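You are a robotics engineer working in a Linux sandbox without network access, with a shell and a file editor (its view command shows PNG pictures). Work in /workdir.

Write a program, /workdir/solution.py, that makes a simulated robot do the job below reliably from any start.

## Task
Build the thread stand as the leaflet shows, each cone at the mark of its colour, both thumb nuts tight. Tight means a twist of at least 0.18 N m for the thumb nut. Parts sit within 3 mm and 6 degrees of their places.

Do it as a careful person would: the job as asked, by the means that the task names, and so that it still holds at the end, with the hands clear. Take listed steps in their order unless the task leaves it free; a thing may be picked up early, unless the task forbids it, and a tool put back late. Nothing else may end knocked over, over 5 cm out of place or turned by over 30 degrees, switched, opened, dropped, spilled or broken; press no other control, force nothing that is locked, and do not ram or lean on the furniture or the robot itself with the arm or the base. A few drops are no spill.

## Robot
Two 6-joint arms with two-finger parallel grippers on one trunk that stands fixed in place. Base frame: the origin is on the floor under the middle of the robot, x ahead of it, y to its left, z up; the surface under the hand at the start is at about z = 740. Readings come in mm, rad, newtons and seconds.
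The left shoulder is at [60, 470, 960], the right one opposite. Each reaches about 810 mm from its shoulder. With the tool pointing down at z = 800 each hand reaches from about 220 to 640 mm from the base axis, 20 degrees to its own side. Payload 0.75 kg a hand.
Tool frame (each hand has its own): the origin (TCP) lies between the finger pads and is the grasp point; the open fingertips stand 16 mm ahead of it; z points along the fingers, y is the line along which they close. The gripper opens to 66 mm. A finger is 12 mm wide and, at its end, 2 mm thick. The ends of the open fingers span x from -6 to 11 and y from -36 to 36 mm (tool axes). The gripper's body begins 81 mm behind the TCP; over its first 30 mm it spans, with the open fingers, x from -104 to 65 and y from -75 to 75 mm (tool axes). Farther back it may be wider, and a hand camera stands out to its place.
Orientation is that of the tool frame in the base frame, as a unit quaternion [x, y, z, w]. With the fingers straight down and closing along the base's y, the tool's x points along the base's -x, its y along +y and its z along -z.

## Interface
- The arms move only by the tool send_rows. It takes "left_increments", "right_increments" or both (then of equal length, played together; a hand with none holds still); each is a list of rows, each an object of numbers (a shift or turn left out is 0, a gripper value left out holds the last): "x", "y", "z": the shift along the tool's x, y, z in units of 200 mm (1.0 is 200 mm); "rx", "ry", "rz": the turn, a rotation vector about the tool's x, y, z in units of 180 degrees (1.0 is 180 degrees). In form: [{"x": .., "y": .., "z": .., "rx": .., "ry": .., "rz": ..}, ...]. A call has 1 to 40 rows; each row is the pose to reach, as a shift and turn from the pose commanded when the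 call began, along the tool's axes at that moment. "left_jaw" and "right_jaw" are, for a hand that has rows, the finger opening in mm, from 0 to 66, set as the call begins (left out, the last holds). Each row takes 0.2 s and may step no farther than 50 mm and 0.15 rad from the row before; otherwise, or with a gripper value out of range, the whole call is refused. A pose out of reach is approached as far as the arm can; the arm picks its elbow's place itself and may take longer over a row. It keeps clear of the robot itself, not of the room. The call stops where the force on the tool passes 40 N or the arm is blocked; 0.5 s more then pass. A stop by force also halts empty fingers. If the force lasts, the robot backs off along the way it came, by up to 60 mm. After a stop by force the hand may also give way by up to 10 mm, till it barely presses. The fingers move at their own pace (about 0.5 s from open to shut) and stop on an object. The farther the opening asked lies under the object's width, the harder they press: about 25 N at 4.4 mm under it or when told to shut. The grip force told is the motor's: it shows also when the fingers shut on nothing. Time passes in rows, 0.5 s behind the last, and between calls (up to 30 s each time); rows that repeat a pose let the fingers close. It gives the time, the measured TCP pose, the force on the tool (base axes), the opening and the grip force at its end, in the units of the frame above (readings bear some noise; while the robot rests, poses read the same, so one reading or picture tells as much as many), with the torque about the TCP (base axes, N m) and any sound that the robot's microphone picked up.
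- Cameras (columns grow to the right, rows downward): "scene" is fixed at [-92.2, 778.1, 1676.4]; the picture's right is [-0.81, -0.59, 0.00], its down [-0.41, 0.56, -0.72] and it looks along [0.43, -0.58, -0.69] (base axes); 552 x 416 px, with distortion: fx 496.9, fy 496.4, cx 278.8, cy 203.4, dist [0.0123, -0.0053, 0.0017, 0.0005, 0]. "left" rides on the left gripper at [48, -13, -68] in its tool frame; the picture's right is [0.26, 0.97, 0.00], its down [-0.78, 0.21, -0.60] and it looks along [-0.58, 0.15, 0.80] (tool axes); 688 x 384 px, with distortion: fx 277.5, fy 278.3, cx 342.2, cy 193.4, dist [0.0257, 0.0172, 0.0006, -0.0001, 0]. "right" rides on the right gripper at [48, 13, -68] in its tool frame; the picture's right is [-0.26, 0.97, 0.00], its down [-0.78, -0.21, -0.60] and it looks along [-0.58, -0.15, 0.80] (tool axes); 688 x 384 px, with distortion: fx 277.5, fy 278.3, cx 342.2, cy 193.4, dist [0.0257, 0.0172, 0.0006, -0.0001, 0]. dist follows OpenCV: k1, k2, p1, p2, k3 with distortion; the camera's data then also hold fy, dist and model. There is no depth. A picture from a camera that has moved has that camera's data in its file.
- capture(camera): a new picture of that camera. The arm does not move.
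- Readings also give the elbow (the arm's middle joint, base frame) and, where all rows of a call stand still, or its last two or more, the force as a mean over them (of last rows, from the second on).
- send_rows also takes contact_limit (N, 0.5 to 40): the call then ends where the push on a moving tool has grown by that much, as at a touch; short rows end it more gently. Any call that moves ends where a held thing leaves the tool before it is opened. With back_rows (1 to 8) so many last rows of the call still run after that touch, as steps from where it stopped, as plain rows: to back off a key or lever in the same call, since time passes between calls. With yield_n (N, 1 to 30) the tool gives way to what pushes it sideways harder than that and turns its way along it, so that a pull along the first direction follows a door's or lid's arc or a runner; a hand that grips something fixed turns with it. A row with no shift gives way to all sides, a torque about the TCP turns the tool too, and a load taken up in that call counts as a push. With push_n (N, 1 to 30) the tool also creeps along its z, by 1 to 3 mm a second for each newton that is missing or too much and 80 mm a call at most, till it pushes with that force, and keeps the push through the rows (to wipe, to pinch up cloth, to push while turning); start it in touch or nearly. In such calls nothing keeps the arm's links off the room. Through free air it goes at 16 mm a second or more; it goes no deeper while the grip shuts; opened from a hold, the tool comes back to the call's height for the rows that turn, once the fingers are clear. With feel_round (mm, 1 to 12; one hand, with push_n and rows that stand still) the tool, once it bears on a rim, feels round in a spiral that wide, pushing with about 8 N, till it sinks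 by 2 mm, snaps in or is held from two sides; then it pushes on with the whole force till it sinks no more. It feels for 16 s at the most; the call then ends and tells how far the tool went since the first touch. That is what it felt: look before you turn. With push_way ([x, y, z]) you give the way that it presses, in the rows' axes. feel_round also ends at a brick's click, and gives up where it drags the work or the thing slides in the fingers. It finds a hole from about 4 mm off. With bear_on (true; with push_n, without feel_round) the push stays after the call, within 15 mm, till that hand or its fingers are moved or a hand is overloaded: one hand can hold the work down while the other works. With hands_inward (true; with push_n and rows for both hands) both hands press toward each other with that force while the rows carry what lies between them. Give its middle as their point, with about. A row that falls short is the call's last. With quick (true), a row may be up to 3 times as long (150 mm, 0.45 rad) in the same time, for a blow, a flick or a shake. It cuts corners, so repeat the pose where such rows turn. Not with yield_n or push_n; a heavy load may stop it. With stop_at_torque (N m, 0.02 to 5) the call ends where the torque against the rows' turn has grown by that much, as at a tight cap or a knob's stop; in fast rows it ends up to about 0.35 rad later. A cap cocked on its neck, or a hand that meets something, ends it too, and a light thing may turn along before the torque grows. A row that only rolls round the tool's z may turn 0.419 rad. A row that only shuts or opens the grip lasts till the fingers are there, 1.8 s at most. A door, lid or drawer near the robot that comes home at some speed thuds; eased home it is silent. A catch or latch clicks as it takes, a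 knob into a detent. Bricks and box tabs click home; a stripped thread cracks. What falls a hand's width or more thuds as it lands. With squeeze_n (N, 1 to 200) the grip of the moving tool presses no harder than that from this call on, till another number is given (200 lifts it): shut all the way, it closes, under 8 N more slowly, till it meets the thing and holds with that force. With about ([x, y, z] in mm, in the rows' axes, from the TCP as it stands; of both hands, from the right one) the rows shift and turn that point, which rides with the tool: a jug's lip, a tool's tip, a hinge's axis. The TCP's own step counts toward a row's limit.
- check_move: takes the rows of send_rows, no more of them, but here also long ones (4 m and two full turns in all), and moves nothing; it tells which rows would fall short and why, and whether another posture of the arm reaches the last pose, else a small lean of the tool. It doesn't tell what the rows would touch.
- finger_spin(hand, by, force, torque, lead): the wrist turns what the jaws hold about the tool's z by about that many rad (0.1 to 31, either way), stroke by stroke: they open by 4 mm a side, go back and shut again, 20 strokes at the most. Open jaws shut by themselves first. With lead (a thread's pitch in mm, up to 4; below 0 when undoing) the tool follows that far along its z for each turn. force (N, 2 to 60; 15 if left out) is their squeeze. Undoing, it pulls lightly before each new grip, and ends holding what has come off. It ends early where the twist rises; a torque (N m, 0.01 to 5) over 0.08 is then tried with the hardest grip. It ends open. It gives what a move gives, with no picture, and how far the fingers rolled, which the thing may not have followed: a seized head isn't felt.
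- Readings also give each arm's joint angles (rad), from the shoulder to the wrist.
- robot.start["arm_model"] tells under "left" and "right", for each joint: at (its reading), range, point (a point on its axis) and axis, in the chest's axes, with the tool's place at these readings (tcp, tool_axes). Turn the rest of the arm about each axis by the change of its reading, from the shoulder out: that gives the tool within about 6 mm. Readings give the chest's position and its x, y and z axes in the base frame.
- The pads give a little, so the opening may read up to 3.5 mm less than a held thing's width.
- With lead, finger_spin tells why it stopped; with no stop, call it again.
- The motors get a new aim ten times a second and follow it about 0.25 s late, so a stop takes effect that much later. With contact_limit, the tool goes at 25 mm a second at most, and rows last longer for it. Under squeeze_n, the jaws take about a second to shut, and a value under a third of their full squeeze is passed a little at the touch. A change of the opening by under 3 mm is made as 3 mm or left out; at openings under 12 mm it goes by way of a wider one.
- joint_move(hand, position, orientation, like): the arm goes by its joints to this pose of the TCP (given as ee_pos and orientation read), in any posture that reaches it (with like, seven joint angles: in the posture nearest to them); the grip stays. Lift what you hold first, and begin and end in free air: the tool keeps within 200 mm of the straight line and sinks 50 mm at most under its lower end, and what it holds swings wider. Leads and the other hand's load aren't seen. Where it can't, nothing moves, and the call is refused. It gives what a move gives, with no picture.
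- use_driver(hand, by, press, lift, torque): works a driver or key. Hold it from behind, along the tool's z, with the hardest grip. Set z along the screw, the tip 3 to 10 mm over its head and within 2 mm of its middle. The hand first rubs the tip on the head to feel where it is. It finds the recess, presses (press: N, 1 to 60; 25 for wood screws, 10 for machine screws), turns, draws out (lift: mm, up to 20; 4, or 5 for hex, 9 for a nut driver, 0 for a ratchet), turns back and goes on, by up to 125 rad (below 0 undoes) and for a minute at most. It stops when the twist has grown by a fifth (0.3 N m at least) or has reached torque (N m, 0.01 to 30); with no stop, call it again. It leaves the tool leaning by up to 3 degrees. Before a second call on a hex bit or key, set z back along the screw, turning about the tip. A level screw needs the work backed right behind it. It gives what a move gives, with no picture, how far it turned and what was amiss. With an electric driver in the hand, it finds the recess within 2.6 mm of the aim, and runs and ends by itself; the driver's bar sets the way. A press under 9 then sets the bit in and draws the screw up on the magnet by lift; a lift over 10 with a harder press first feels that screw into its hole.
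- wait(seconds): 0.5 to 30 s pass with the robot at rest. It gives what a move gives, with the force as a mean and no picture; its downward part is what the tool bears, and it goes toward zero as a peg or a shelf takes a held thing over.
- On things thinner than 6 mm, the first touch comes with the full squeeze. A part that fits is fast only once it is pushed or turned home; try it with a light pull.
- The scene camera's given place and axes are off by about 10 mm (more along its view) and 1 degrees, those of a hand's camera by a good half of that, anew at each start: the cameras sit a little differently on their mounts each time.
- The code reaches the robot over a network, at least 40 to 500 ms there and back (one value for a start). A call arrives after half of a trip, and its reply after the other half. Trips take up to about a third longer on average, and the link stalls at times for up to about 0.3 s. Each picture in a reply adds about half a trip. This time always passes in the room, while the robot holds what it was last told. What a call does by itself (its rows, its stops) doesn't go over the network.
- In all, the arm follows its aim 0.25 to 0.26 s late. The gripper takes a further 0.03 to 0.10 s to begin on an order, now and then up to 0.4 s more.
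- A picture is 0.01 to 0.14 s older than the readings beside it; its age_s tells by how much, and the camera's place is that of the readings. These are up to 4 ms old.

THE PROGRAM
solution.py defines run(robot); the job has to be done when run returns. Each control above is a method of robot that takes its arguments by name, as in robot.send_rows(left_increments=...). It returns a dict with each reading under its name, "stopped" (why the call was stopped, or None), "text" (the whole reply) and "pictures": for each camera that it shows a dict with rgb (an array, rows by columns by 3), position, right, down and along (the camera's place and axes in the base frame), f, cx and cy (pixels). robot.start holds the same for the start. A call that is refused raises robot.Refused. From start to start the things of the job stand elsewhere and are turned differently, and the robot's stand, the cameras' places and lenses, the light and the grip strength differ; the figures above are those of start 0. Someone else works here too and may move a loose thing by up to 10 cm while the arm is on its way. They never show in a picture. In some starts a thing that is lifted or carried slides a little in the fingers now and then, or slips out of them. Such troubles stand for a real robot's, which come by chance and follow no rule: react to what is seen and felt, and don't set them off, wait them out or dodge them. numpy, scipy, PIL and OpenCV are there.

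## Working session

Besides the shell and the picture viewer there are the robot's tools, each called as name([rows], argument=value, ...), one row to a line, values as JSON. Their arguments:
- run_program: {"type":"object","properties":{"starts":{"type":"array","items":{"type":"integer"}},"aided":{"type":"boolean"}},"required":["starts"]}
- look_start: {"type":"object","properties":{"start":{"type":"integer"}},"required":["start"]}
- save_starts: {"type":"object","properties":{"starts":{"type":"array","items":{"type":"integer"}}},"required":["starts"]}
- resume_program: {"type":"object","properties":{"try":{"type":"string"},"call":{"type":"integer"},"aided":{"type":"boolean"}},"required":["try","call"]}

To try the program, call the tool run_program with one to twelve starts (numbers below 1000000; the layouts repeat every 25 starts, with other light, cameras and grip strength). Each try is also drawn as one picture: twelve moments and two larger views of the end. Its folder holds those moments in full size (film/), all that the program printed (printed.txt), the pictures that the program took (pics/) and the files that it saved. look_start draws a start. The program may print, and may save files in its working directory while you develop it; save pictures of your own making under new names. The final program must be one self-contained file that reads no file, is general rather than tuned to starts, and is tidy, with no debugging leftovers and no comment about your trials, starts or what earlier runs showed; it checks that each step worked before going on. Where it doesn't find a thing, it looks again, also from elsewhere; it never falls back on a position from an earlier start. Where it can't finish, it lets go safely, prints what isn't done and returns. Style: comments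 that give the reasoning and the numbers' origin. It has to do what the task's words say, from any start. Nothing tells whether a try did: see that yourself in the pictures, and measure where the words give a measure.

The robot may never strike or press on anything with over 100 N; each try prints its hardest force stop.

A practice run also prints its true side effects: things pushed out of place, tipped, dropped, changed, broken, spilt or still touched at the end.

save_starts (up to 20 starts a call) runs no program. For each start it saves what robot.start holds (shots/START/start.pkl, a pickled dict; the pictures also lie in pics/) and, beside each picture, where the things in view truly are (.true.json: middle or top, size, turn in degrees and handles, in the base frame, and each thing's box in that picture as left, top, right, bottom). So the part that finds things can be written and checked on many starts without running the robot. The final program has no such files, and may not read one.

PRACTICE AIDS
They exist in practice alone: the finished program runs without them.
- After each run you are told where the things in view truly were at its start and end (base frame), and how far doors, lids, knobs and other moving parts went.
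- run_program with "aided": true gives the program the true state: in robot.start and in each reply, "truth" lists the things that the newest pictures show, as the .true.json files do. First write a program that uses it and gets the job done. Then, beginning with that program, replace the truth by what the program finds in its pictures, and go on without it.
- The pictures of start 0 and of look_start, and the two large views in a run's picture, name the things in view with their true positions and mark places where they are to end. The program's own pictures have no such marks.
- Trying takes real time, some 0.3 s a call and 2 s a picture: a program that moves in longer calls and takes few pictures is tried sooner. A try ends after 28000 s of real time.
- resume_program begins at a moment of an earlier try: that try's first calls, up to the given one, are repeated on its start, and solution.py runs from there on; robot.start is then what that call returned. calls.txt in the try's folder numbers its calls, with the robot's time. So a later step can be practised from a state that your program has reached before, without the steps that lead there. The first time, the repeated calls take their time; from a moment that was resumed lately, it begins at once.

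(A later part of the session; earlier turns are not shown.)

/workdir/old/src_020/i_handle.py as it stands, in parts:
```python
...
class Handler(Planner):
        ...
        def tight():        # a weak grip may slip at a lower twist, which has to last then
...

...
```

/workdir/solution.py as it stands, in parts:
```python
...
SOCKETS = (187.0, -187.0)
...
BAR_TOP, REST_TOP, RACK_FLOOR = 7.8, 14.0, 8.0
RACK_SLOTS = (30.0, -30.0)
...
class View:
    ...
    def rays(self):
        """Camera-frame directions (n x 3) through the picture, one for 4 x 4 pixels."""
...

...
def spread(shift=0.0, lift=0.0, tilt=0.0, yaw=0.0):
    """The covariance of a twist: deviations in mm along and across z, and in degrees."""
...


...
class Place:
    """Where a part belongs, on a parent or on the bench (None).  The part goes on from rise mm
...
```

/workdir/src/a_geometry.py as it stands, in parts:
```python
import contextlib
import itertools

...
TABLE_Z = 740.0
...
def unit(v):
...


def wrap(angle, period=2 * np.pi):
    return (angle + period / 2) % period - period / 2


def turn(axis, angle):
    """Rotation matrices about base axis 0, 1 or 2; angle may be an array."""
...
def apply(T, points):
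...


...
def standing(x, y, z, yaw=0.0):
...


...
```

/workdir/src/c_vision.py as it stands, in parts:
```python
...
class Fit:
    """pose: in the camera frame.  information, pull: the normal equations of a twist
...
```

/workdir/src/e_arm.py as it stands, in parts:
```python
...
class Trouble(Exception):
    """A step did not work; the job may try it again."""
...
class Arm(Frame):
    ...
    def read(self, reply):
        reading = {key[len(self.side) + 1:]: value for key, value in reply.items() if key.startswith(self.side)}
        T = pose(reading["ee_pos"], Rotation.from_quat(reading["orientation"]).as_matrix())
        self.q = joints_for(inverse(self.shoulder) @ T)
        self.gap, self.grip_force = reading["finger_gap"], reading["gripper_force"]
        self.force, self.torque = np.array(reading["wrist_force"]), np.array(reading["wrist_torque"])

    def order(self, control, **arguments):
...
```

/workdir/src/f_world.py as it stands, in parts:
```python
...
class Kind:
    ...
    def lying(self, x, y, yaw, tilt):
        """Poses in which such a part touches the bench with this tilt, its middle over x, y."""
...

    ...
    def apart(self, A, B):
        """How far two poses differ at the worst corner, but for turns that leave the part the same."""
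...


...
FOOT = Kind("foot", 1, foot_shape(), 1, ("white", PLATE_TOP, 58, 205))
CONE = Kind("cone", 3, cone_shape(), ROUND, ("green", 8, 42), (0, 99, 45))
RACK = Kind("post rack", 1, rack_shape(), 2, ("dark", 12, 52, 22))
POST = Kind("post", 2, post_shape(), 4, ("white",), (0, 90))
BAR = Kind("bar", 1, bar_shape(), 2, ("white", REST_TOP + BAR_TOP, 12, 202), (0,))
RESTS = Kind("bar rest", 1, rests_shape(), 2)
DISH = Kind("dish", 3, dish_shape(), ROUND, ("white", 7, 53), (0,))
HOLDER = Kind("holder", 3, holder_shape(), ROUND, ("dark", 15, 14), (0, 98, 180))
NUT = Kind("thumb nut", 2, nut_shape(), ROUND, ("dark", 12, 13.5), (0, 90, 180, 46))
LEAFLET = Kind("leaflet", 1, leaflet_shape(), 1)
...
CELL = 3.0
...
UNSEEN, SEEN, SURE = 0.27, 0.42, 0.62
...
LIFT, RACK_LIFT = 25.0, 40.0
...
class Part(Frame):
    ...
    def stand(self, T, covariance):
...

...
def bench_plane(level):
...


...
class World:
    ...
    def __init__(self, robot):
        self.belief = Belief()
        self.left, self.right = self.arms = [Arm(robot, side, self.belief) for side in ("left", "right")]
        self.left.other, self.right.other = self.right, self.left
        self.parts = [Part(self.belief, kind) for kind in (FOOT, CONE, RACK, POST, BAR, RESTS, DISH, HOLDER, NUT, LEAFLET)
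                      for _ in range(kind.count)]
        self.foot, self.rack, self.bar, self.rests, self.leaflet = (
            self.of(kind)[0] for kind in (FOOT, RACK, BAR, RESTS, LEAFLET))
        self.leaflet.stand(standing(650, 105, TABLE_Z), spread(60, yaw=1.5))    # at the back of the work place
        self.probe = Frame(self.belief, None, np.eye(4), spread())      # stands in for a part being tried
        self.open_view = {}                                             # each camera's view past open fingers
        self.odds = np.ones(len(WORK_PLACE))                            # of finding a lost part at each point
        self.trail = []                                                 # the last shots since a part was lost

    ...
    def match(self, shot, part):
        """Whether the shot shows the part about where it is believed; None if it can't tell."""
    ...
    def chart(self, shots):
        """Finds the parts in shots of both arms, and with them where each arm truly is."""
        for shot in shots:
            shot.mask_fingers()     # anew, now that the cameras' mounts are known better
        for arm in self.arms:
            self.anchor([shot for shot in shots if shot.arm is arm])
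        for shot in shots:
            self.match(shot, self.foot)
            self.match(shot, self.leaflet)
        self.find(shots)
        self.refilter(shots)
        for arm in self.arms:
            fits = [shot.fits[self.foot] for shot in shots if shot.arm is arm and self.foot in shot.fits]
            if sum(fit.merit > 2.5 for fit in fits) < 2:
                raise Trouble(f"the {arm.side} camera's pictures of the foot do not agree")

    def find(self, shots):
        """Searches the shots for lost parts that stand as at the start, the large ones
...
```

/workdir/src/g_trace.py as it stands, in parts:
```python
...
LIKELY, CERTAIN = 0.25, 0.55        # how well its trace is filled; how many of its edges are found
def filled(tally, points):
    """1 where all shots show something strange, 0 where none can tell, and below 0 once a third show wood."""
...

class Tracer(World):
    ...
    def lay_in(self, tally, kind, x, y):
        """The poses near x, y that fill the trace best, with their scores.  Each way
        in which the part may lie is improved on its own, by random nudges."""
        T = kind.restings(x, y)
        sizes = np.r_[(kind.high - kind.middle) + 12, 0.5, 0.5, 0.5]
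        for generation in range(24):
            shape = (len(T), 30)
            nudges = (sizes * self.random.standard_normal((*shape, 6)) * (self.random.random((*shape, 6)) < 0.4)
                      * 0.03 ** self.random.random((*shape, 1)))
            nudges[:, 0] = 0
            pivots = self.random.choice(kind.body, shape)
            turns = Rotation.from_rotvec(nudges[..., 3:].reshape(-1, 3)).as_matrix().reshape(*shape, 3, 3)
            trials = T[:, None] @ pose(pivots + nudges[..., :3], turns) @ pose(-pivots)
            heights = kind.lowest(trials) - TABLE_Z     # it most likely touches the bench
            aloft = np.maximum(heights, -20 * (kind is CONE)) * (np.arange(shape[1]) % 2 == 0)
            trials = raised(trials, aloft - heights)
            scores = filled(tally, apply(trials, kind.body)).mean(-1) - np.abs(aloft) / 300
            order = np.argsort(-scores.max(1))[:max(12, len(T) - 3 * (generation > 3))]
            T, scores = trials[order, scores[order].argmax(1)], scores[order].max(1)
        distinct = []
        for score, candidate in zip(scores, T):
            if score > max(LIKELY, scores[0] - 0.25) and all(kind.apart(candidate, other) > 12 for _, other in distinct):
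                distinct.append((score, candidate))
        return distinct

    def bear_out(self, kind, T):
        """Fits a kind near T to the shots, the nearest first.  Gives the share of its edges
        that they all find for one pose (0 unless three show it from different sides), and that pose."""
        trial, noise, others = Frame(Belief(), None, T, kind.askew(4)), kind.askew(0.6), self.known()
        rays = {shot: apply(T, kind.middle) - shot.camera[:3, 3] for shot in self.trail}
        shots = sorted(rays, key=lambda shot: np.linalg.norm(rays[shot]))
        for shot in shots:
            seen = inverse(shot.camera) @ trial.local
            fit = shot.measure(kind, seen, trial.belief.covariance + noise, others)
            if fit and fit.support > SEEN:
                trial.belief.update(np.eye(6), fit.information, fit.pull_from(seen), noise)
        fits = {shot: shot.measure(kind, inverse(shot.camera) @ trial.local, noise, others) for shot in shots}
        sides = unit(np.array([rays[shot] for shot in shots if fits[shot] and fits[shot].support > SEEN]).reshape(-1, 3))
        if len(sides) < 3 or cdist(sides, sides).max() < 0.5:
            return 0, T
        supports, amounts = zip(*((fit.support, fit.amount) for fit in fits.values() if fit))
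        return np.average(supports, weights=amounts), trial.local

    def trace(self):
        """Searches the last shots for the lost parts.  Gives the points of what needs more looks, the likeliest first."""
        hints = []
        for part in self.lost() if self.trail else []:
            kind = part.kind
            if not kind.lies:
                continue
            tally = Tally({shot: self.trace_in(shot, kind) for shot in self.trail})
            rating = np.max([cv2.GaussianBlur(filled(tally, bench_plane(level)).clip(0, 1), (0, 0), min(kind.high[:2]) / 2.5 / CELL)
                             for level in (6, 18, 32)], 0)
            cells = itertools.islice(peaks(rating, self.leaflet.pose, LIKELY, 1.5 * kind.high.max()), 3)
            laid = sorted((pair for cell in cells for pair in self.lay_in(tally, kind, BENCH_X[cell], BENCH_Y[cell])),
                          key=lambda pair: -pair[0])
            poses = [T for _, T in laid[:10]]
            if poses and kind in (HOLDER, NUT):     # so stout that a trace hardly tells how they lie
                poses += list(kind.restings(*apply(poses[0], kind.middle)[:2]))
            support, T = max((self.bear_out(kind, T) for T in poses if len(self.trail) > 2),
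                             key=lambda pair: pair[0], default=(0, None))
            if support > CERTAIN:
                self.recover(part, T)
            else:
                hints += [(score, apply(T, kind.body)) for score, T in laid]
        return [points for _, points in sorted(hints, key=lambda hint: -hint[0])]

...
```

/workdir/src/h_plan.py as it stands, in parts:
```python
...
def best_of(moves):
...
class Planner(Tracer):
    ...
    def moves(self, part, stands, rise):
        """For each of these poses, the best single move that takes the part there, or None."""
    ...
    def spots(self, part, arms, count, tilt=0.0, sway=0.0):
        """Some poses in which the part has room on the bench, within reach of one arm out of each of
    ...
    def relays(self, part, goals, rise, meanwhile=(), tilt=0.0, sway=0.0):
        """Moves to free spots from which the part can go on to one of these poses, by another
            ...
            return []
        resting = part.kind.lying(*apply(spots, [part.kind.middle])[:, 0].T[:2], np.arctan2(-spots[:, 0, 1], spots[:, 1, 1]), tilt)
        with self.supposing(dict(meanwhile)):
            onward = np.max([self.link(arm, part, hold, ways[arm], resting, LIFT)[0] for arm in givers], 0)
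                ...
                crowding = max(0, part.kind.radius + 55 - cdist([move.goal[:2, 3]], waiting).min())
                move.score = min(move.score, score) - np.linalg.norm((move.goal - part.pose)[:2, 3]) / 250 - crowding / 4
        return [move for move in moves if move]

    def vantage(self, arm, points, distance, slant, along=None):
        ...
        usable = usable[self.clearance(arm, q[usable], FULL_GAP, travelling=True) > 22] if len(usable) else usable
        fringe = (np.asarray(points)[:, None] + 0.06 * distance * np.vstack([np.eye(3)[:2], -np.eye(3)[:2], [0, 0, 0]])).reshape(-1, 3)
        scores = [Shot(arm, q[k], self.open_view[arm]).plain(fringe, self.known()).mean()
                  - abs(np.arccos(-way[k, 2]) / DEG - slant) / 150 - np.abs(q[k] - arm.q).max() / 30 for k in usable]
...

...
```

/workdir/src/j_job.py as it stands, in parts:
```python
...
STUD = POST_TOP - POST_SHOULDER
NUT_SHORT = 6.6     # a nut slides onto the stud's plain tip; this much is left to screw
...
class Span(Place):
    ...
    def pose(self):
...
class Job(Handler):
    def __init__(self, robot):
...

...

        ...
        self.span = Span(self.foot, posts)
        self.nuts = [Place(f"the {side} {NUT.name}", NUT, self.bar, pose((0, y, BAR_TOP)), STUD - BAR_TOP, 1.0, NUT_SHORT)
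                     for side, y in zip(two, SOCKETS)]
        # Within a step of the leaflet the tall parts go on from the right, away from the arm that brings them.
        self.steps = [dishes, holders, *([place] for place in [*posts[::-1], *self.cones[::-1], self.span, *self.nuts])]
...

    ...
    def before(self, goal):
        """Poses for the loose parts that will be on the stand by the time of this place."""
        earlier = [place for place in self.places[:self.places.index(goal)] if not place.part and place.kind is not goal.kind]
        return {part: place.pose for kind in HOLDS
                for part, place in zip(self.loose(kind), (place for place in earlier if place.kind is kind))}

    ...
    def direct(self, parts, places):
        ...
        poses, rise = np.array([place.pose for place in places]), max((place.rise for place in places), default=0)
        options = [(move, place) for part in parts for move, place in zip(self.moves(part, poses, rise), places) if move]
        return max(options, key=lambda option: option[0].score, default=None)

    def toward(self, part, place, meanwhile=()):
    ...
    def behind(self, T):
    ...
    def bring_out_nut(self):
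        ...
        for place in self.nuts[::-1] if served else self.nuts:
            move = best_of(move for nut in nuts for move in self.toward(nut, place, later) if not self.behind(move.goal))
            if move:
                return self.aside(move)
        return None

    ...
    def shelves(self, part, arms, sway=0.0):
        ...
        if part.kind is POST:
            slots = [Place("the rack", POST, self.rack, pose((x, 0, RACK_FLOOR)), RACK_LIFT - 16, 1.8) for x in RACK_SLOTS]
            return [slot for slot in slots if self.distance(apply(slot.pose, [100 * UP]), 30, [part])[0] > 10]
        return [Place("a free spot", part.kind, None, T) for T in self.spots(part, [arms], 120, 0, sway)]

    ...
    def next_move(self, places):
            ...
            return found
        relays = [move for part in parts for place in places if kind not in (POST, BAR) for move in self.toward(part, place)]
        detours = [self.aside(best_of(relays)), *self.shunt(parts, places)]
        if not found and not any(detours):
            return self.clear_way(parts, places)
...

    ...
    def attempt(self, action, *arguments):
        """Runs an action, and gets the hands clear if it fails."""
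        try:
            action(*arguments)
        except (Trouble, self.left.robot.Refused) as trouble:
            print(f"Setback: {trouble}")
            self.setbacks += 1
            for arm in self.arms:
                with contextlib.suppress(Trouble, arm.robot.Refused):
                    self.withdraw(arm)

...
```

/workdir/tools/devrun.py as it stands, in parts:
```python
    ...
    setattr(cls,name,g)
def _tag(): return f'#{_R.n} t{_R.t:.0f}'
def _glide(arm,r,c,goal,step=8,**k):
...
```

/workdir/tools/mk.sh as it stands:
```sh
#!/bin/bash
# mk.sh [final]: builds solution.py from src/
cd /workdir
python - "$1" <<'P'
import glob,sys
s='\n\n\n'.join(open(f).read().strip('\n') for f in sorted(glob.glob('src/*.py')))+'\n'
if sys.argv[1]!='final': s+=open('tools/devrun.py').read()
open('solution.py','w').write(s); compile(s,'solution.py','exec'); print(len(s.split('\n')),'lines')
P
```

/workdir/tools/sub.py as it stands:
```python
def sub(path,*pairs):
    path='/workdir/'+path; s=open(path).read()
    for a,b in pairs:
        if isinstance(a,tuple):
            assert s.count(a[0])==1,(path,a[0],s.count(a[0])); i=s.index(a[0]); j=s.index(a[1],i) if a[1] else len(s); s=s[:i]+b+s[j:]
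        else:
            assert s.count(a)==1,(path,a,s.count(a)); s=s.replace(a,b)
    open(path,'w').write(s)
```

```bash
cd /workdir; cat src/b_shapes.py
```

```text
# ----------------------------------------------------------------------------
# Shapes: the edges that a camera can find on a part, and its solid bodies.
# ----------------------------------------------------------------------------

# How a face differs from what lies across its edge, as weights on R, G, B.
# White parts beat the wood most in blue, green ones fall short of it in red.
WHITE = (0.0, 0.2, 0.8)
LIT = (0.33, 0.34, 0.33)
DARK = (-0.45, -0.4, -0.15)
GREEN = (-1.0, 0.0, 0.0)
TUBE = (-0.8, 0.6, 0.0)     # a cone's green core, even against black thread
ANY = (0.0, 0.0, 0.0)       # a change of colour, either way


class Shape:
    """Edges are kept as samples.  Each lies between a main face and a second
    one.  It is an outline where one of them is seen and a crease where both are."""

    def __init__(self):
        self.parts = []         # sampled edges
        self.flanks = []        # cone flanks, whose outline depends on the view
        self.boxes = []         # (low corner, high corner)
        self.drums = []         # (x, y, z low, z high, r low, r high)

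    def add_edge(self, points, tangent, main, second, outline, crease):
        n = len(points)
        looks = [np.full(3, np.nan) if look is None else look for look in (outline, crease)]
        self.parts.append([np.broadcast_to(np.asarray(a, float), (n, 3))
                           for a in (points, tangent, main, second, *looks)])

    def line(self, a, b, main, second, outline, crease=None, step=4.0):
        a, b = np.array(a, float), np.array(b, float)
        n = int(np.clip(round(np.linalg.norm(b - a) / step), 4, 48))
        t = np.linspace(0.5, n - 0.5, n)[:, None] / n * 0.9 + 0.05
        self.add_edge(a + t * (b - a), unit(b - a), unit(np.array(main, float)),
                      unit(np.array(second, float)), outline, crease)

    def ring(self, r, z, main, second, outline, crease=None, at=(0, 0), n=24):
        """A level circle; the faces' normals are given as (outward, upward).
        Each quarter counts as an edge of its own."""
        for a in np.split((np.arange(n) + 0.5) * 2 * np.pi / n, 4):
            out = np.c_[np.cos(a), np.sin(a), 0 * a]
            self.add_edge(r * out + (*at, z), np.cross(UP, out), unit(main[0] * out + main[1] * UP),
                          unit(second[0] * out + second[1] * UP), outline, crease)

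    def frame(self, half_x, half_y, z, up, outline, crease=None, at=(0, 0), hole=False, step=4.0):
        """The four edges of a level face that looks up (1) or down (-1), or of a hole in it."""
        corners = np.array([(1, 1), (-1, 1), (-1, -1), (1, -1), (1, 1)]) * (half_x, half_y)
        for a, b in zip(corners, corners[1:]):
            wall = unit(np.r_[a + b, 0.0]) * (-1 if hole else 1)
            self.line((*(a + at), z), (*(b + at), z), up * UP, wall, outline, crease, step)

    def uprights(self, half_x, half_y, low, high, outline, crease, at=(0, 0), step=4.0):
        for sx, sy in ((1, 1), (-1, 1), (-1, -1), (1, -1)):
            x, y = at[0] + sx * half_x, at[1] + sy * half_y
            self.line((x, y, low), (x, y, high), (sx, 0, 0), (0, sy, 0), outline, crease, step)

    def drum(self, low, high, r_low, r_high, look=None, at=(0, 0), n=6):
        self.drums.append((*at, low, high, r_low, r_high))
        if look is not None:
            self.flanks.append((*at, low, high, r_low, r_high, look, n))

    def box(self, half_x, half_y, low, high, at=(0, 0)):
        self.boxes.append((np.array([at[0] - half_x, at[1] - half_y, low]),
                           np.array([at[0] + half_x, at[1] + half_y, high])))

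    def edges(self, eye):
        """The samples as seen from eye: points, tangents, a direction into the
        face that is seen, its look (NaN if the edge is hidden) and edge numbers."""
        points, tangent, main, second, outline, crease = (np.vstack(a) for a in zip(*self.parts))
        group = np.repeat(np.arange(len(self.parts)), [len(p[0]) for p in self.parts])
        ray = unit(eye - points)
        facing = np.c_[(main * ray).sum(1), (second * ray).sum(1)]
        sees_main, sees_second = (facing > 0.02).T
        look = np.where((sees_main & sees_second)[:, None], crease, outline)
        # A face seen nearly edge-on puts a crease too close to the outline to tell them apart.
        look[~(sees_main | sees_second) | sees_main & sees_second & (facing.min(1) < 0.08)] = np.nan
        own, other = (np.where(sees_main[:, None], a, b) for a, b in ((main, second), (second, main)))
        into = unit((own * other).sum(1)[:, None] * own - other)
        found = [(points, tangent, into, look, group)]
        for x, y, low, high, r_low, r_high, look, n in self.flanks:
            slope = (r_high - r_low) / (high - low)
            cosine = (r_low + slope * (eye[2] - low)) / max(np.hypot(eye[0] - x, eye[1] - y), 1e-6)
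            z = np.linspace(low, high, 2 * n + 1)[1::2, None]
            for way in (1, -1):
                a = np.arctan2(eye[1] - y, eye[0] - x) + way * np.arccos(np.clip(cosine, -1, 1))
                out = np.array([np.cos(a), np.sin(a), 0])
                found.append(((x, y, 0) + (r_low + slope * (z - low)) * out + z * UP,
                              np.tile(unit(UP + slope * out), (n, 1)), np.tile(-out, (n, 1)),
                              np.tile(look if abs(cosine) < 0.97 else (np.nan,) * 3, (n, 1)),
                              np.full(n, len(self.parts) + len(found))))
        return [np.concatenate(a) for a in zip(*found)]

    def hides(self, eye, points, margin):
        """Whether the body, grown by margin, cuts the lines from eye to points."""
        way = points - eye
        way = np.where(np.abs(way) < 1e-9, 1e-9, way)
        end = 1 - 1.5 / np.linalg.norm(way, axis=1)     # an edge does not hide itself
        hidden = np.zeros(len(points), bool)
        for low, high in self.boxes:
            a, b = (low - margin - eye) / way, (high + margin - eye) / way
            hidden |= np.maximum(np.minimum(a, b).max(1), 0) < np.minimum(np.maximum(a, b).min(1), end)
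        for x, y, low, high, r_low, r_high in self.drums:
            a, b = (low - margin - eye[2]) / way[:, 2], (high + margin - eye[2]) / way[:, 2]
            start, stop = np.maximum(np.minimum(a, b), 0), np.minimum(np.maximum(a, b), end)
            slope = (r_high - r_low) / (high - low)
            r, dr, off = r_low + margin + slope * (eye[2] - low), slope * way[:, 2], eye[:2] - (x, y)
            square = (way[:, :2] ** 2).sum(1) - dr ** 2
            linear = way[:, :2] @ off - r * dr
            nearest = np.clip(-linear / np.where(square > 1e-9, square, 1e-9), start, np.maximum(stop, start))
            inside = [square * t * t + 2 * linear * t + off @ off - r * r < 0 for t in (start, stop, nearest)]
            hidden |= (start < stop) & np.any(inside, 0)
        return hidden

    def distance(self, points):
        """From points (n x 3) to the nearest solid body; below 0 inside it."""
        beyond = [np.maximum(low - points, points - high) for low, high in self.boxes]
        for x, y, low, high, r_low, r_high in self.drums:
            radius = np.interp(points[:, 2], (low, high), (r_low, r_high))
            slant = (high - low) / np.hypot(high - low, r_high - r_low)
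            beyond.append(np.c_[(np.hypot(points[:, 0] - x, points[:, 1] - y) - radius) * slant,
                                np.maximum(low - points[:, 2], points[:, 2] - high)])
        return np.min([np.linalg.norm(np.maximum(b, 0), axis=1) + np.minimum(b.max(1), 0) for b in beyond], 0)

    def corners(self):
        """Points whose convex hull is the shape's."""
        circle = turn(2, np.arange(12) * np.pi / 6)[:, :, 0]
        return np.vstack([list(itertools.product(*zip(low, high))) for low, high in self.boxes]
                         + [r * circle + (x, y, z) for x, y, low, high, r_low, r_high in self.drums
                            for r, z in ((r_low, low), (r_high, high))])


# The parts, measured in calibrated close-ups.  Each stands on z = 0 with its middle
# on the z axis; the foot's and the bar's length lies along y.
SPINDLES = (110.0, 0.0, -110.0)
SOCKETS = (187.0, -187.0)
PLATE_TOP, SOCKET_TOP, SPINDLE_TOP = 14.2, 38.8, 115.0
HUB_TOP, HOLDER_TOP, NUT_TOP = 20.5, 33.8, 18.3
POST_SHOULDER, POST_TOP = 215.0, 237.0
BAR_TOP, REST_TOP, RACK_FLOOR = 7.8, 14.0, 8.0
RACK_SLOTS = (30.0, -30.0)
BENCH_FRONT, MAT_EDGE = -405.0, -355.0      # x and y from the leaflet's lower edge; the mat is the right neighbour's
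TOP, BOTTOM, OUTSIDE, INSIDE = (0, 1), (0, -1), (1, 0), (-1, 0)


def foot_shape():
    s = Shape()
    s.box(57.9, 204.8, 0, PLATE_TOP)
    s.frame(57.9, 204.8, PLATE_TOP, 1, WHITE, WHITE, step=6)
    s.frame(57.9, 204.8, 4.3, -1, WHITE, step=9)
    for y in SPINDLES:
        s.drum(PLATE_TOP, SPINDLE_TOP - 2, 4, 4, ANY, (0, y), n=12)
        s.ring(3.2, SPINDLE_TOP - 1, TOP, OUTSIDE, WHITE, None, (0, y), n=8)
        for way in (1, -1):     # the ends of the colour mark on the front face
            end = y + 22 * way
            s.line((-57.9, end, 6.3), (-57.9, end, 12.2), (-1, 0, 0), (0.1, -way, 0), WHITE, WHITE, step=10)
    for y in SOCKETS:
        s.box(14, 14, PLATE_TOP, SOCKET_TOP - 3, (0, y))
        s.frame(9.5, 9.5, SOCKET_TOP - 2.5, 1, None, LIT, (0, y), hole=True, step=3)
    return s


def dish_shape():
    s = Shape()
    s.drum(0, 3, 52.5, 52.5)
    s.drum(3, HUB_TOP, 10.5, 10.5)
    s.ring(53.7, 7.9, TOP, (1, -0.3), WHITE, WHITE, n=72)
    s.ring(10.5, HUB_TOP, TOP, OUTSIDE, None, LIT)
    s.ring(4.3, HUB_TOP, TOP, INSIDE, LIT, LIT, n=16)
    return s


def holder_shape():
    s = Shape()
    s.drum(0, 12, 14.3, 14.3, DARK, n=3)
    s.drum(12, HOLDER_TOP, 14.1, 10.9, DARK)
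    s.ring(14.1, 0, BOTTOM, OUTSIDE, DARK)
    s.ring(14.1, 12, (1, 0.2), OUTSIDE, DARK)
    s.ring(10.9, HOLDER_TOP, TOP, (1, 0.2), DARK, LIT)
    for z, face in ((0, BOTTOM), (HOLDER_TOP, TOP)):
        s.ring(4.1, z, face, INSIDE, LIT, LIT, n=12)
    return s


def nut_shape():
    s = Shape()
    s.drum(0, 6, 8.1, 8.1)
    s.drum(6, NUT_TOP, 13.8, 13.8, DARK, n=4)
    s.ring(8.1, 0, BOTTOM, OUTSIDE, DARK, n=16)
    s.ring(13.7, 6, BOTTOM, OUTSIDE, DARK)
    s.ring(13.5, NUT_TOP - 0.1, TOP, OUTSIDE, DARK)
    s.ring(12.9, NUT_TOP, TOP, OUTSIDE, None, LIT, n=16)        # inside the chamfer
    for z, face in ((0, BOTTOM), (NUT_TOP, TOP)):
        s.ring(3.15, z, face, INSIDE, LIT, LIT, n=12)
    return s


def post_shape():
    s = Shape()
    s.box(8, 8, 0, POST_SHOULDER)
    s.drum(POST_SHOULDER, POST_TOP - 1, 2.8, 2.8, ANY, n=5)
    for low, high in ((2, 70), (70, 140), (140, POST_SHOULDER)):
        s.uprights(8, 8, low, high, ANY, ANY, step=6)
    s.ring(2.4, POST_TOP - 0.3, TOP, (1, 0.7), ANY, n=8)
    s.frame(8, 8, 0, -1, ANY, step=3)
    s.frame(8, 8, POST_SHOULDER, 1, ANY, ANY, step=3)
    return s


def cone_shape():
    s = Shape()
    s.drum(0.3, 32, 46, 25.4, GREEN)
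    s.drum(32, 130, 23.4, 23.4, ANY, n=14)
    s.drum(130, 143, 23.4, 22.7)
    s.drum(143, 152.5, 22.7, 20.6, ANY, n=3)
    s.drum(152.5, 164, 20.6, 14, ANY, n=4)
    s.drum(164, 171.5, 13.5, 13.1, TUBE, n=3)
    s.drum(171.5, 174, 13.1, 11.3)
    s.ring(46, 0.3, (1, 1), BOTTOM, GREEN, n=48)
    s.ring(14, 164, (1, 0.5), OUTSIDE, None, TUBE, n=32)
    s.ring(11.4, 174, TOP, (1, 0.7), TUBE)
    s.ring(9.8, 174, TOP, INSIDE, LIT, LIT, n=16)
    return s


def bar_shape():
    s = Shape()
    s.box(12, 201.9, 0, BAR_TOP)
    s.frame(12, 201.9, BAR_TOP, 1, WHITE, WHITE)
    s.frame(12, 201.9, 0, -1, WHITE, step=8)
    for y in SOCKETS:
        s.ring(3.4, BAR_TOP, TOP, INSIDE, WHITE, WHITE, (0, y), n=12)
    for y in SPINDLES:
        s.ring(2, BAR_TOP, TOP, INSIDE, WHITE, WHITE, (0, y), n=8)
    return s


def rack_shape():
    """The black block in which the posts wait."""
    s = Shape()
    s.box(52, 22, 0, RACK_FLOOR)
    s.frame(52, 22, RACK_FLOOR, 1, DARK)
    s.frame(52, 22, 0, -1, DARK)
    for x in RACK_SLOTS:
        s.box(14, 14, RACK_FLOOR, 32, (x, 0))
    return s


def rests_shape():
    """The two black blocks on which the bar waits."""
    s = Shape()
    for y in (70, -70):
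        s.box(24, 16, 0, REST_TOP, (0, y))
    return s


SHEET_TOP = turn(1, 28 * DEG) @ (0, 0, 297)     # a leaflet is an A3 sheet that leans back by 28 degrees


def add_easel(s, at=(0, 0)):
    """A leaflet's body, as a stair that rises from the middle of its lower edge."""
    for x, _, z in np.arange(6)[:, None] / 6 * SHEET_TOP:
        s.box(80 - x / 2, 210, z, z + SHEET_TOP[2] / 6, (at[0] + 82 + x / 2, at[1]))


def leaflet_shape():
    s = Shape()
    face = np.cross(SHEET_TOP, (0, 1, 0))
    s.line((0, -210, 1), (0, 210, 1), face, -UP, WHITE, step=10)
    for y in (210, -210):
        s.line((0, y, 1), SHEET_TOP / 2 + (0, y, 0), face, (40, y, 0), ANY, ANY, step=10)
    add_easel(s)
    return s


def surroundings_shape():
    """What to keep clear of, measured from the middle of the leaflet's lower edge."""
    s = Shape()
    for x, y, top in (((200, 600), (-2000, 2000), 900),         # the wall
                      ((-265, -115), (385, 540), 30),           # the left neighbour's tray,
                      ((-410, 0), (480, 1500), 40),             # small parts
                      ((-280, 0), (540, 1500), 140),            # and work
                      ((-410, 200), (-1500, -420), 60),         # the right neighbour's parts
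                      ((-20, 200), (-1500, -480), 300)):        # and leaflet
        s.box(np.ptp(x) / 2, np.ptp(y) / 2, -200, top, (np.mean(x), np.mean(y)))
    add_easel(s, (-42, 595))                                    # the left neighbour's leaflet
    return s


def trunk_shape():
    """The robot's platform and the bases of its arms, in the base frame, as check_move reports them."""
    s = Shape()
    s.box(150, 2000, 0, 840)
    for y in (470, -470):
        s.drum(840, 1020, 72, 72, at=(60, y))
    return s


def fingers_shape(gap):
    """The fingers' outline in the tool frame, as the hand's camera sees it."""
    s = Shape()
    for way in (1, -1):
        g = way * gap / 2
        s.line((8.1, g, 16), (-1.8, g, 16), (0, -way, 0), (0, 0, 1), DARK, step=1.5)
        s.line((-1.8, g, 16), (-21.9, g + 5.55 * way, -40), (0, -way, 0), (-1, 0, 0.25), DARK, step=2.5)
        s.line((8.1, g + 1.9 * way, 16), (14.4, g + 15.9 * way, -16), (1, 0, 0.25), (0, way, 0.4), DARK, step=1.5)
    return s


def hand_spheres(gap):
    """Spheres (x, y, z, r) that fill the hand, in the tool frame.  The sizes follow the
    task's figures and pictures of one hand by the other."""
    g = gap / 2
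    rods = [[(0, 0, -105, 27), (0, 0, -200, 34)],                   # motor and wrist
            [(-45, 0, -115, 14), (-80, 0, -110, 28)],               # bracket with its box
            [(54, -14, -76, 14), (54, 14, -76, 14)],                # camera
            [(-8, -48, -84, 19), (-8, 48, -84, 19)], [(6, -48, -84, 19), (6, 48, -84, 19)]]     # rail
    for way in (1, -1):
        for x in (-13, 10):
            rods.append([(x / 4 + 2, way * (g + 9), -10, 7), (x, way * (g + 17), -45, 12),
                         (x, way * (g + 22), -72, 15)])
        rods.append([(3, way * (g + 1), 16, 0), (3, way * (g + 4), 2, 0)])    # the tips, as points
    return np.vstack([polyline(rod, max(1, round(np.linalg.norm(np.subtract(*rod[:2])) / 22))) for rod in rods])
```

```bash
cd /workdir; cat > /tmp/e1.py <<'P'
exec(open('/workdir/tools/sub.py').read())
sub('src/a_geometry.py',
('import contextlib\n','''"""Builds the thread stand in the leaflet's order: three dishes, three holders, two posts,
each cone at the mark of its colour, the guide bar, and two thumb nuts screwed tight.

The parts fit within about 1 mm, while the hands lie centimetres from where they are read.  So
  - the edges of each part's shape are fitted to the hands' pictures, and one Kalman filter
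    holds the poses of all parts together with the calibration of both arms and cameras;
  - grips, free spots and ways are planned against these poses;
  - a part is tapped onto its pin until a picture shows it in, and is looked at again once it is let go;
  - each next action follows from the state of things alone, so a part that has slid,
    fallen or been moved is simply found and taken again.
"""

import contextlib
'''),
('''def wrap(angle, period=2 * np.pi):
    return (angle + period / 2) % period - period / 2


''',''))
sub('src/e_arm.py',
('''        self.gap, self.grip_force = reading["finger_gap"], reading["gripper_force"]
        self.force, self.torque = np.array(reading["wrist_force"]), np.array(reading["wrist_torque"])
''','''        self.gap, self.torque = reading["finger_gap"], reading["wrist_torque"]
'''))
sub('src/f_world.py',
('''        self.parts = [Part(self.belief, kind) for kind in (FOOT, CONE, RACK, POST, BAR, RESTS, DISH, HOLDER, NUT, LEAFLET)
                      for _ in range(kind.count)]
''','''        kinds = FOOT, CONE, RACK, POST, BAR, RESTS, DISH, HOLDER, NUT, LEAFLET
        self.parts = [Part(self.belief, kind) for kind in kinds for _ in range(kind.count)]
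'''),
('''        self.leaflet.stand(standing(650, 105, TABLE_Z), spread(60, yaw=1.5))    # at the back of the work place
''','''        self.leaflet.stand(standing(650, 105, TABLE_Z), spread(60, yaw=1.5))    # where the search for it begins
'''),
('''            self.match(shot, self.leaflet)
        self.find(shots)
''','''            self.match(shot, self.leaflet)
        if not any(self.leaflet in shot.fits for shot in shots):
            raise Trouble("the leaflet, which marks the work place, is not seen")
        self.find(shots)
'''))
sub('src/g_trace.py',
('''            if score > max(LIKELY, scores[0] - 0.25) and all(kind.apart(candidate, other) > 12 for _, other in distinct):
''','''            if score > least and all(kind.apart(candidate, other) > 12 for _, other in distinct):
'''),
('''        distinct = []
''','''        distinct, least = [], max(LIKELY, scores[0] - 0.25)
'''),
('''        sides = unit(np.array([rays[shot] for shot in shots if fits[shot] and fits[shot].support > SEEN]).reshape(-1, 3))
''','''        sides = [unit(rays[shot]) for shot in shots if fits[shot] and fits[shot].support > SEEN]
'''),
('''        """Searches the last shots for the lost parts.  Gives the points of what needs more looks, the likeliest first."""
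''','''        """Searches the last shots for the lost parts.  Gives the points
        of each thing that needs more looks, the likeliest first."""
'''),
('''            rating = np.max([cv2.GaussianBlur(filled(tally, bench_plane(level)).clip(0, 1), (0, 0), min(kind.high[:2]) / 2.5 / CELL)
''','''            blur = min(kind.high[:2]) / 2.5 / CELL
            rating = np.max([cv2.GaussianBlur(filled(tally, bench_plane(level)).clip(0, 1), (0, 0), blur)
'''))
sub('src/h_plan.py',
('''        resting = part.kind.lying(*apply(spots, [part.kind.middle])[:, 0].T[:2], np.arctan2(-spots[:, 0, 1], spots[:, 1, 1]), tilt)
''','''        x, y, _ = apply(spots, [part.kind.middle])[:, 0].T
        resting = part.kind.lying(x, y, np.arctan2(-spots[:, 0, 1], spots[:, 1, 1]), tilt)
'''),
('''                move.score = min(move.score, score) - np.linalg.norm((move.goal - part.pose)[:2, 3]) / 250 - crowding / 4
''','''                away = np.linalg.norm((move.goal - part.pose)[:2, 3])
                move.score = min(move.score, score) - away / 250 - crowding / 4
'''),
('''        fringe = (np.asarray(points)[:, None] + 0.06 * distance * np.vstack([np.eye(3)[:2], -np.eye(3)[:2], [0, 0, 0]])).reshape(-1, 3)
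''','''        around = 0.06 * distance * np.vstack([np.eye(3)[:2], -np.eye(3)[:2], [0, 0, 0]])
        fringe = (np.asarray(points)[:, None] + around).reshape(-1, 3)
'''))
sub('src/j_job.py',
('''        self.nuts = [Place(f"the {side} {NUT.name}", NUT, self.bar, pose((0, y, BAR_TOP)), STUD - BAR_TOP, 1.0, NUT_SHORT)
                     for side, y in zip(two, SOCKETS)]
''','''        self.nuts = [Place(f"the {side} {NUT.name}", NUT, self.bar, pose((0, y, BAR_TOP)),
                           STUD - BAR_TOP, 1.0, NUT_SHORT) for side, y in zip(two, SOCKETS)]
'''),
('''        earlier = [place for place in self.places[:self.places.index(goal)] if not place.part and place.kind is not goal.kind]
''','''        earlier = [place for place in self.places[:self.places.index(goal)]
                   if not place.part and place.kind is not goal.kind]
'''),
('''        options = [(move, place) for part in parts for move, place in zip(self.moves(part, poses, rise), places) if move]
''','''        options = [(move, place) for part in parts
                   for move, place in zip(self.moves(part, poses, rise), places) if move]
'''),
('''            move = best_of(move for nut in nuts for move in self.toward(nut, place, later) if not self.behind(move.goal))
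''','''            move = best_of(move for nut in nuts for move in self.toward(nut, place, later)
                           if not self.behind(move.goal))
'''),
('''            slots = [Place("the rack", POST, self.rack, pose((x, 0, RACK_FLOOR)), RACK_LIFT - 16, 1.8) for x in RACK_SLOTS]
''','''            slots = [Place("the rack", POST, self.rack, pose((x, 0, RACK_FLOOR)), RACK_LIFT - 16, 1.8)
                     for x in RACK_SLOTS]
'''),
('''        relays = [move for part in parts for place in places if kind not in (POST, BAR) for move in self.toward(part, place)]
''','''        relays = [move for part in parts for place in places if kind not in (POST, BAR)
                  for move in self.toward(part, place)]
'''),
('''        """Runs an action, and gets the hands clear if it fails."""
        try:
            action(*arguments)
        except (Trouble, self.left.robot.Refused) as trouble:
''','''        """Runs an action, and gets the hands clear if it fails.  A fit or a plan that
        has nothing to work on (ValueError) is such a failure too."""
        troubles = Trouble, ValueError, self.left.robot.Refused
        try:
            action(*arguments)
        except troubles as trouble:
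'''),
('''contextlib.suppress(Trouble, arm.robot.Refused)''','''contextlib.suppress(*troubles)'''))
s=open('/workdir/tools/devrun.py').read()
s=s.replace("def _tag():","def _read(arm,r,c,reply): arm.force=np.array(reply[arm.side+'_wrist_force']); arm.grip_force=reply[arm.side+'_gripper_force']\n_wrap(Arm,'read',after=_read)\ndef _tag():",1)
open('/workdir/tools/devrun.py','w').write(s)
P
python /tmp/e1.py; awk 'length>120{print FILENAME": "FNR}' src/*.py; tools/mk.sh final; python -m pyflakes solution.py 2>&1 | head; grep -n "supposing" -A10 src/h_plan.py | sed -n 1,14p; ls tools
```

```text
2545 lines
python3.13: No module named pyflakes
144:    def supposing(self, poses):
145-        """Plans as if the parts in this dict stood at the poses given for them."""
146-        real = {part: (part.parent, part.local) for part in poses}
147-        for part, T in poses.items():
148-            part.parent, part.local = None, T
149-        yield
150-        for part in poses:
151-            part.parent, part.local = real[part]
152-
153-    def without(self, part):
154:        return self.supposing({part: raised(part.pose, -500)})
155-
156-    def spots(self, part, arms, count, tilt=0.0, sway=0.0):
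157-        """Some poses in which the part has room on the bench, within reach of one arm out of each of
__pycache__
base.py
batch.py
boxes.py
cal.py
ckload.py
dev.py
devlib.py
devrun.py
dims.py
e1.py
e2.py
e3.py
e4.py
episodes.py
exp1.py
exp2.py
exp3.py
fakesim.py
fit_fingers.py
fit_fingers2.py
fit_fingers3.py
fric.py
ident.py
ident2.py
layouts.py
mk.sh
mont.py
off.py
offdrop.py
offfix.py
offhold.py
offlib.py
offmap.py
offplan.py
offright.py
offseat.py
offsurvey.py
offtrace.py
reheld.py
reps.py
settles.py
sfm.py
showhold.py
snaps.py
sub.py
twists.py
viewhold.py
```

```bash
cd /workdir; cat > /tmp/e2.py <<'P'
exec(open('/workdir/tools/sub.py').read())
sub('src/h_plan.py',('''        yield
        for part in poses:
            part.parent, part.local = real[part]
''','''        try:
            yield
        finally:
            for part in poses:
                part.parent, part.local = real[part]
'''))
P
python /tmp/e2.py; tools/mk.sh final; cat > /tmp/names.py <<'P'
import ast,builtins,symtable
src=open('/workdir/solution.py').read()
top=symtable.symtable(src,'s','exec'); defined={s.get_name() for s in top.get_symbols() if s.is_assigned() or s.is_imported() or s.is_namespace()}
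used=set()
def walk(t):
    for s in t.get_symbols():
        if s.is_referenced() and (s.is_global() or t is top):
            used.add(s.get_name())
            if s.get_name() not in defined and not hasattr(builtins,s.get_name()): print('undefined',s.get_name(),t.get_name())
        if t is not top and t.get_type()=='function' and s.is_local() and not s.is_referenced() and not s.is_parameter() and s.get_name()!='_' and not any(s.get_name() in [x.get_name() for x in c.get_symbols()] for c in t.get_children()): print('unused local',s.get_name(),t.get_name())
    for c in t.get_children(): walk(c)
walk(top); print('unused',defined-used)
tree=ast.parse(src)
loads={n.attr for n in ast.walk(tree) if isinstance(n,ast.Attribute) and isinstance(n.ctx,ast.Load)}
print('attrs unused',{n.attr for n in ast.walk(tree) if isinstance(n,ast.Attribute) and isinstance(n.ctx,ast.Store)}-loads)
print('methods unused',{f.name for c in ast.walk(tree) if isinstance(c,ast.ClassDef) for f in c.body if isinstance(f,ast.FunctionDef)}-loads)
P
python /tmp/names.py; sed -n 1,40p tools/offsurvey.py; sed -n 1,30p tools/offtrace.py
```

```text
2547 lines
unused local n add_edge
unused local circle corners
unused local back send
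unused local yaws restings
unused local colour patches
unused local rating patches
unused local blur trace
unused local grips moves
unused local hold relays
unused local resting relays
unused local fringe vantage
unused local steps stepping_stones
unused local earlier before
unused local poses direct
unused local rise direct
unused {'run'}
attrs unused {'found'}
methods unused set()
# replays the survey pictures of runs through the present perception code
import glob,pickle,sys,time,json,os
for f in sorted(glob.glob('/workdir/src/[a-z]_*.py')): exec(open(f).read())
exec(open('/workdir/tools/devlib.py').read())
def replies(run):
    f=open(f'/workdir/runs/{run}/replies.pkl','rb'); out=[]
    while len(out)<40:
        try: out.append(pickle.load(f))
        except EOFError: break
    files=sorted(glob.glob(f'/workdir/runs/{run}/pics/*.png'),key=lambda p:int(os.path.basename(p).split('_')[0])); files=[f for f in files if not os.path.basename(f).startswith('000_')]
    for n,name,kw,o in out:
        if name=='capture' and files: o['pictures'][kw['camera']]['file']=files.pop(0)
    return out
class Fake:
    def __init__(s,start): s.start=start
    def capture(s,camera): return {'pictures':{camera:dict(s.pic,rgb=cv2.imread(s.pic['file'])[:,:,::-1])}}
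def survey(run,verbose=False,count=8):
    log=replies(run); r=Fake(log[0][3]); w=World(r); shots=[]
    for n,name,kw,o in log[1:]:
        if name=='capture':
            r.pic=o['pictures'][kw['camera']]; shots.append(w.shoot(getattr(w,kw['camera']),True))
            if len(shots)==count: break
        else:
            for a in w.arms: a.read(o)
    _c=World.confirm
    def conf(s,shots_,kind,T,cov):
        r=_c(s,shots_,kind,T,cov)
        if kind is FOOT and r[2]: print(f'{shots_[0].arm.side[0]}{r[0]:.2f}/{r[2].amount:.0f}',end=' ')
        return r
    World.confirm=conf
    w.chart(shots); World.confirm=_c
    return w,shots
if __name__=='__main__':
    for run in sys.argv[2:]:
        t=time.time(); print(run,end=' ')
        try: w,shots=survey(run,sys.argv[1]=='v')
        except Trouble as e: print('TROUBLE',e); continue
        print('\n   %.0fs'%(time.time()-t),'leaflet',w.leaflet.pose[:2,3].round(),round(yaw_of(w.leaflet.pose)/DEG,1),'foot merits',[round(s.fits[w.foot].merit) if w.foot in s.fits else None for s in shots],end=' ')
        for a in w.arms:
            r=[w.match(s,p) for s in shots if s.arm is a for p in w.known([w.rests])]
exec(open('/workdir/tools/ckload.py').read())
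def drawpose(sh,kind,T,im,col):
    S=inverse(sh.camera)@T; pts,_,_,look,_=kind.shape.edges(inverse(S)[:3,3]); uv=sh.view.pixels(apply(S,pts[~np.isnan(look[:,0])]))
    for p in uv: cv2.circle(im,tuple((np.clip(p,-50,2000)*16).astype(int)),10,col,-1,cv2.LINE_AA,4)
TALLY=[0]; _T=Tally.__init__
def _ti(s,*a): _T(s,*a); TALLY[0]=s
Tally.__init__=_ti
def desc(kind,T): return f'{apply(T,kind.middle).round()} tilt {tilt_of(T)/DEG:.0f} az {np.arctan2(T[1,2],T[0,2])/DEG:.0f}'
def test(run,ns,verbose=True,pic=None):
    w,_=load_shot(run,ns[0]); w.trail=[]
    for p in w.parts: p.strayed=True
    lost=w.lost(); kind=lost[0].kind; _b=Tracer.bear_out; _l=Tracer.lay_in
    def bear(s,kind,T):
        r=_b(s,kind,T)
        if verbose: print('     ',desc(kind,T),'fill %.2f'%filled(TALLY[0],apply(T,kind.body)).mean(),'->',desc(kind,r[1]),'%.2f'%r[0])
        return r
    Tracer.bear_out=bear
    for n in ns:
        _,sh=load_shot(run,n,w)
        for p in w.known([w.rests]): w.match(sh,p)
        w.trail=w.trail[-5:]+[sh]; shots=list(w.trail); t=time.time(); known=w.known(); hints=w.trace()
        print(n,'%.1fs'%(time.time()-t),'hints',[h.mean(0).round().tolist() for h in hints[:4]],'' if w.lost() else 'FOUND '+desc(kind,lost[0].pose))
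        if not w.lost(): break
    Tracer.bear_out=_b
    if pic:
        ims=[]
        for sh in shots[-4:]:
            im=np.clip(sh.view.rgb*sh.view.gain,0,255).astype(np.uint8)[:,:,::-1].copy(); l=lost[0].lost; lost[0].lost=True; m=w.trace_in(sh,kind); lost[0].lost=l
            if not lost[0].lost: drawpose(sh,kind,lost[0].pose,im,(255,0,255))
            ims.append(np.hstack([im,np.dstack([m[...,1]*100,m[...,0]*255,m[...,0]*255]).astype(np.uint8)]))
```

```bash
cd /workdir; grep -n "\.samples\b\|\.found\b" src/*.py tools/devlib.py tools/devrun.py | cut -c1-160; head -20 tools/devlib.py; tail -5 tools/offtrace.py; ls runs | tail -30; ls drops | head
```

```text
src/c_vision.py:157:        s = self.samples(shape, T, hidden)
src/c_vision.py:167:            s = self.samples(shape, T @ twist(root @ z), hidden)
src/c_vision.py:171:            s = self.samples(shape, T @ twist(root @ z), hidden)
src/c_vision.py:194:        self.pose, self.samples, self.found = T, samples, found
tools/devlib.py:24:        for p,w in zip(f.samples.uv,f.found): cv2.circle(im,tuple((p*16).astype(int)),11,((255,0,0) if ok else (0,160,0)) if w>.4 else (0,0,2
tools/devlib.py:25:        c=np.clip(np.median(f.samples.uv,0),(0,10),(640,380)).astype(int)
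tools/devlib.py:29:    f=fit or shot.fits[part]; uv=f.samples.uv; c=(uv.min(0)+uv.max(0))/2; h=max(np.ptp(uv,axis=0).max()/2+12,20); k=size/2/h
tools/devlib.py:32:        for p,w in zip(uv@M[:,:2].T+M[:,2],f.found): cv2.circle(im,tuple((p*16).astype(int)),20,(255,0,0) if w>.4 else (255,0,255),-1,cv2.LIN
import sys,json,pickle,time
sys.path.insert(0,'/workdir/tools')
from mont import mont
np.set_printoptions(precision=2, suppress=True, linewidth=170)
NAMES={'thread stand foot':FOOT,'square post':POST,'cone dish':DISH,'cone holder':HOLDER,'thumb nut':NUT,'binding thread cone':CONE,'thread guide bar':BAR}
def truth_of(st):
    tr={}
    for c in ['scene','left','right']:
        for x in json.load(open(f'/workdir/shots/{st}/pics/000_{c}.true.json'))['things']: tr[tuple(x['centre'])]=x
    return list(tr.values())
def true_pose(t): return standing(*t['centre'][:2],t['foot_top_z'][0],0. if NAMES[t['name']].round else (t['yaw']+90)*DEG)
def report(w,truth,out=print):
    s=''
    for p in w.parts:
        c=[true_pose(t) for t in truth if NAMES.get(t['name']) is p.kind]
        if p.lost: s+=f' {p.kind.name}:LOST'
        elif c:
            d=min((p.pose[:3,3]-T[:3,3] for T in c),key=np.linalg.norm); s+=f' {p.kind.name[:4]}:{d[0]:.1f},{d[1]:.1f}'
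    out(s)
def overlay(shot):
            if not lost[0].lost: drawpose(sh,kind,lost[0].pose,im,(255,0,255))
            ims.append(np.hstack([im,np.dstack([m[...,1]*100,m[...,0]*255,m[...,0]*255]).astype(np.uint8)]))
        cv2.imwrite(pic,np.vstack(ims))
    return w
if __name__=='__main__': test(sys.argv[1],list(map(int,sys.argv[2:])),pic='/workdir/v/a.png')
022_start19
022_start26
022_start27
022_start3
022_start4
023_start15
023_start17
023_start25
023_start29
023_start30
023_start31
023_start32
023_start33
023_start34
023_start35
023_start36
023_start37
024_start15
025_start15
025_start28
025_start38
025_start39
025_start40
025_start41
025_start42
025_start43
025_start44
025_start50
025_start51
025_start52
0.pkl
1.pkl
10.pkl
11.pkl
12.pkl
13.pkl
14.pkl
15.pkl
16.pkl
17.pkl
```

```bash
cd /workdir; cat > /tmp/e3.py <<'P'
exec(open('/workdir/tools/sub.py').read())
sub('src/c_vision.py',('''        self.pose, self.samples, self.found = T, samples, found
''','''        self.pose = T
'''))
s=open('/workdir/tools/devlib.py').read()
s=s.replace("def truth_of(st):","""_fit_init=Fit.__init__
def _fi(s,T,samples,weight,miss,found): _fit_init(s,T,samples,weight,miss,found); s.samples,s.found=samples,found
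Fit.__init__=_fi
def truth_of(st):""",1)
open('/workdir/tools/devlib.py','w').write(s)
P
python /tmp/e3.py; tools/mk.sh final; export OMP_NUM_THREADS=1; timeout 300 python tools/offsurvey.py q 025_start40 2>&1 | tail -5; grep -n "LOSE\|RECOVER\|trace cpu" runs/025_start40/log.txt | head; cat tools/ckload.py; cat tools/offplan.py | head -30
```

```text
2547 lines
025_start40 l0.75/65 l0.82/27 l0.33/11 l0.68/41 r0.86/43 r0.74/52 r0.45/18 r0.20/39 
   25s leaflet [594. 152.] -0.1 foot merits [15, 8, None, 6, 14, 11, None, 3] l 44 0 24 [-1. -1. -1.] r 32 0 36 [-3. -3.  1.] 
 foot:-3.1,-2.9 cone:-2.3,-3.2 cone:-2.3,-2.6 cone:-2.3,-3.6 post:-2.9,-3.2 post:-3.9,-3.5 bar:-2.8,-2.9 dish:-3.2,-3.0 dish:-3.6,-3.0 dish:-4.1,-2.9 hold:-3.0,-3.2 hold:-3.7,-3.2 hold:-2.8,-3.0 thum:-3.1,-2.9 thum:-3.4,-2.7
21:   LOSE dish
25:  #26 t78 trace cpu 0.4 hints [[679.0, -138.0, 745.0]]
29:  #29 t85 trace cpu 0.5 hints [[678.0, -137.0, 746.0]]
33:#31 t90 RECOVER dish belief [ 676. -142.  750.] tilt 0 truth [678.0, -139.0, 750.0] tilt 0
import glob,pickle,sys,time,json,os
for f in sorted(glob.glob('/workdir/src/[a-z]_*.py')): exec(open(f).read())
exec(open('/workdir/tools/devlib.py').read())
def restore(path,robot=None):
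    kinds={k.name:k for k in globals().values() if isinstance(k,Kind)}
    class U(pickle.Unpickler):
        def persistent_load(_,i): return kinds[i[1]] if i[0]=='kind' else robot if i[0]=='robot' else globals()[i[1]]
    w=U(open(path,'rb')).load(); w.left.other,w.right.other=w.right,w.left; return w
exec(open('/workdir/tools/reps.py').read())
_RC={}
def load_shot(run,n,w=None):
    """the world just before look n, and that shot"""
    if run not in _RC:
        reps=replies(run); pics=[p for p in sorted(glob.glob(f'/workdir/runs/{run}/pics/*.png'),key=lambda p:int(os.path.basename(p).split('_')[0])) if not os.path.basename(p).startswith('000')]
        _RC[run]=reps,dict(zip([k for k in sorted(reps) if reps[k][0]=='capture'],pics))
    reps,pics=_RC[run]; w0=restore(f'/workdir/runs/{run}/lk/{n:04d}.pkl'); side=reps[n][1]['camera']; arm=getattr(w0,side)
    pic=dict(reps[n][2]['pictures'][side]); pic['rgb']=cv2.imread(pics[n])[:,:,::-1]
    sh=Shot(arm,arm.q,View(pic)); sh.mask_fingers(); sh.n=n; sh.truth=reps[n][2].get('truth')
    if w: sh.arm=getattr(w,side)
    return w or w0,sh
import glob,pickle,sys,time,json
for f in sorted(glob.glob('/workdir/src/[a-z]_*.py')): exec(open(f).read())
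exec(open('/workdir/tools/devlib.py').read())
class Fake:
    def __init__(s,start): s.start=start
def setup(st):
    w=Job(Fake(pickle.load(open(f'/workdir/shots/{st}/start.pkl','rb')))); tr=truth_of(st)
    for t in tr:
        if t['name'] in NAMES: next(p for p in w.of(NAMES[t['name']]) if p.lost).stand(true_pose(t),spread())
    a,b=(p.pose[:3,3] for p in w.of(POST)); w.rack.stand(standing(*(a+b)[:2]/2,740,np.arctan2(*(b-a)[1::-1])),spread())
    w.rests.stand(raised(w.bar.pose,-14),spread()); ly=55+50*round((w.foot.pose[1,3]-55)/50-.2); w.leaflet.stand(standing(650,ly,740),spread())
    for k,c in enumerate(np.random.default_rng(st).permutation(w.of(CONE))): c.colours=[(0,2,np.eye(3)[k]*100+20)]; w.foot.colours.append((k,2,np.eye(3)[k]*100+20))
    for p in w.of(POST): p.lift=RACK_LIFT
    for a in w.arms: a.q=a.joints(tool_at(*PARKED[a.side]))
    return w
def lean_of(T): return round(180-tilt_of(T)/DEG)
ST=[]
def go(w,arm,T):
    t=time.time()
    try: n=len(w.route(arm,arm.joints(T))); r=''; ST.append((time.time()-t,n))
    except Trouble: r='!ROUTE'
    arm.q=arm.joints(T); return r
if __name__=='__main__':
  for st in map(int,sys.argv[1:]):
    w=setup(st); s=f'{st}:'; t=time.time()
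    for _ in range(30):
        places=w.open_places()
        if not places: break
        f=w.next_move(places)
        if not f:
```

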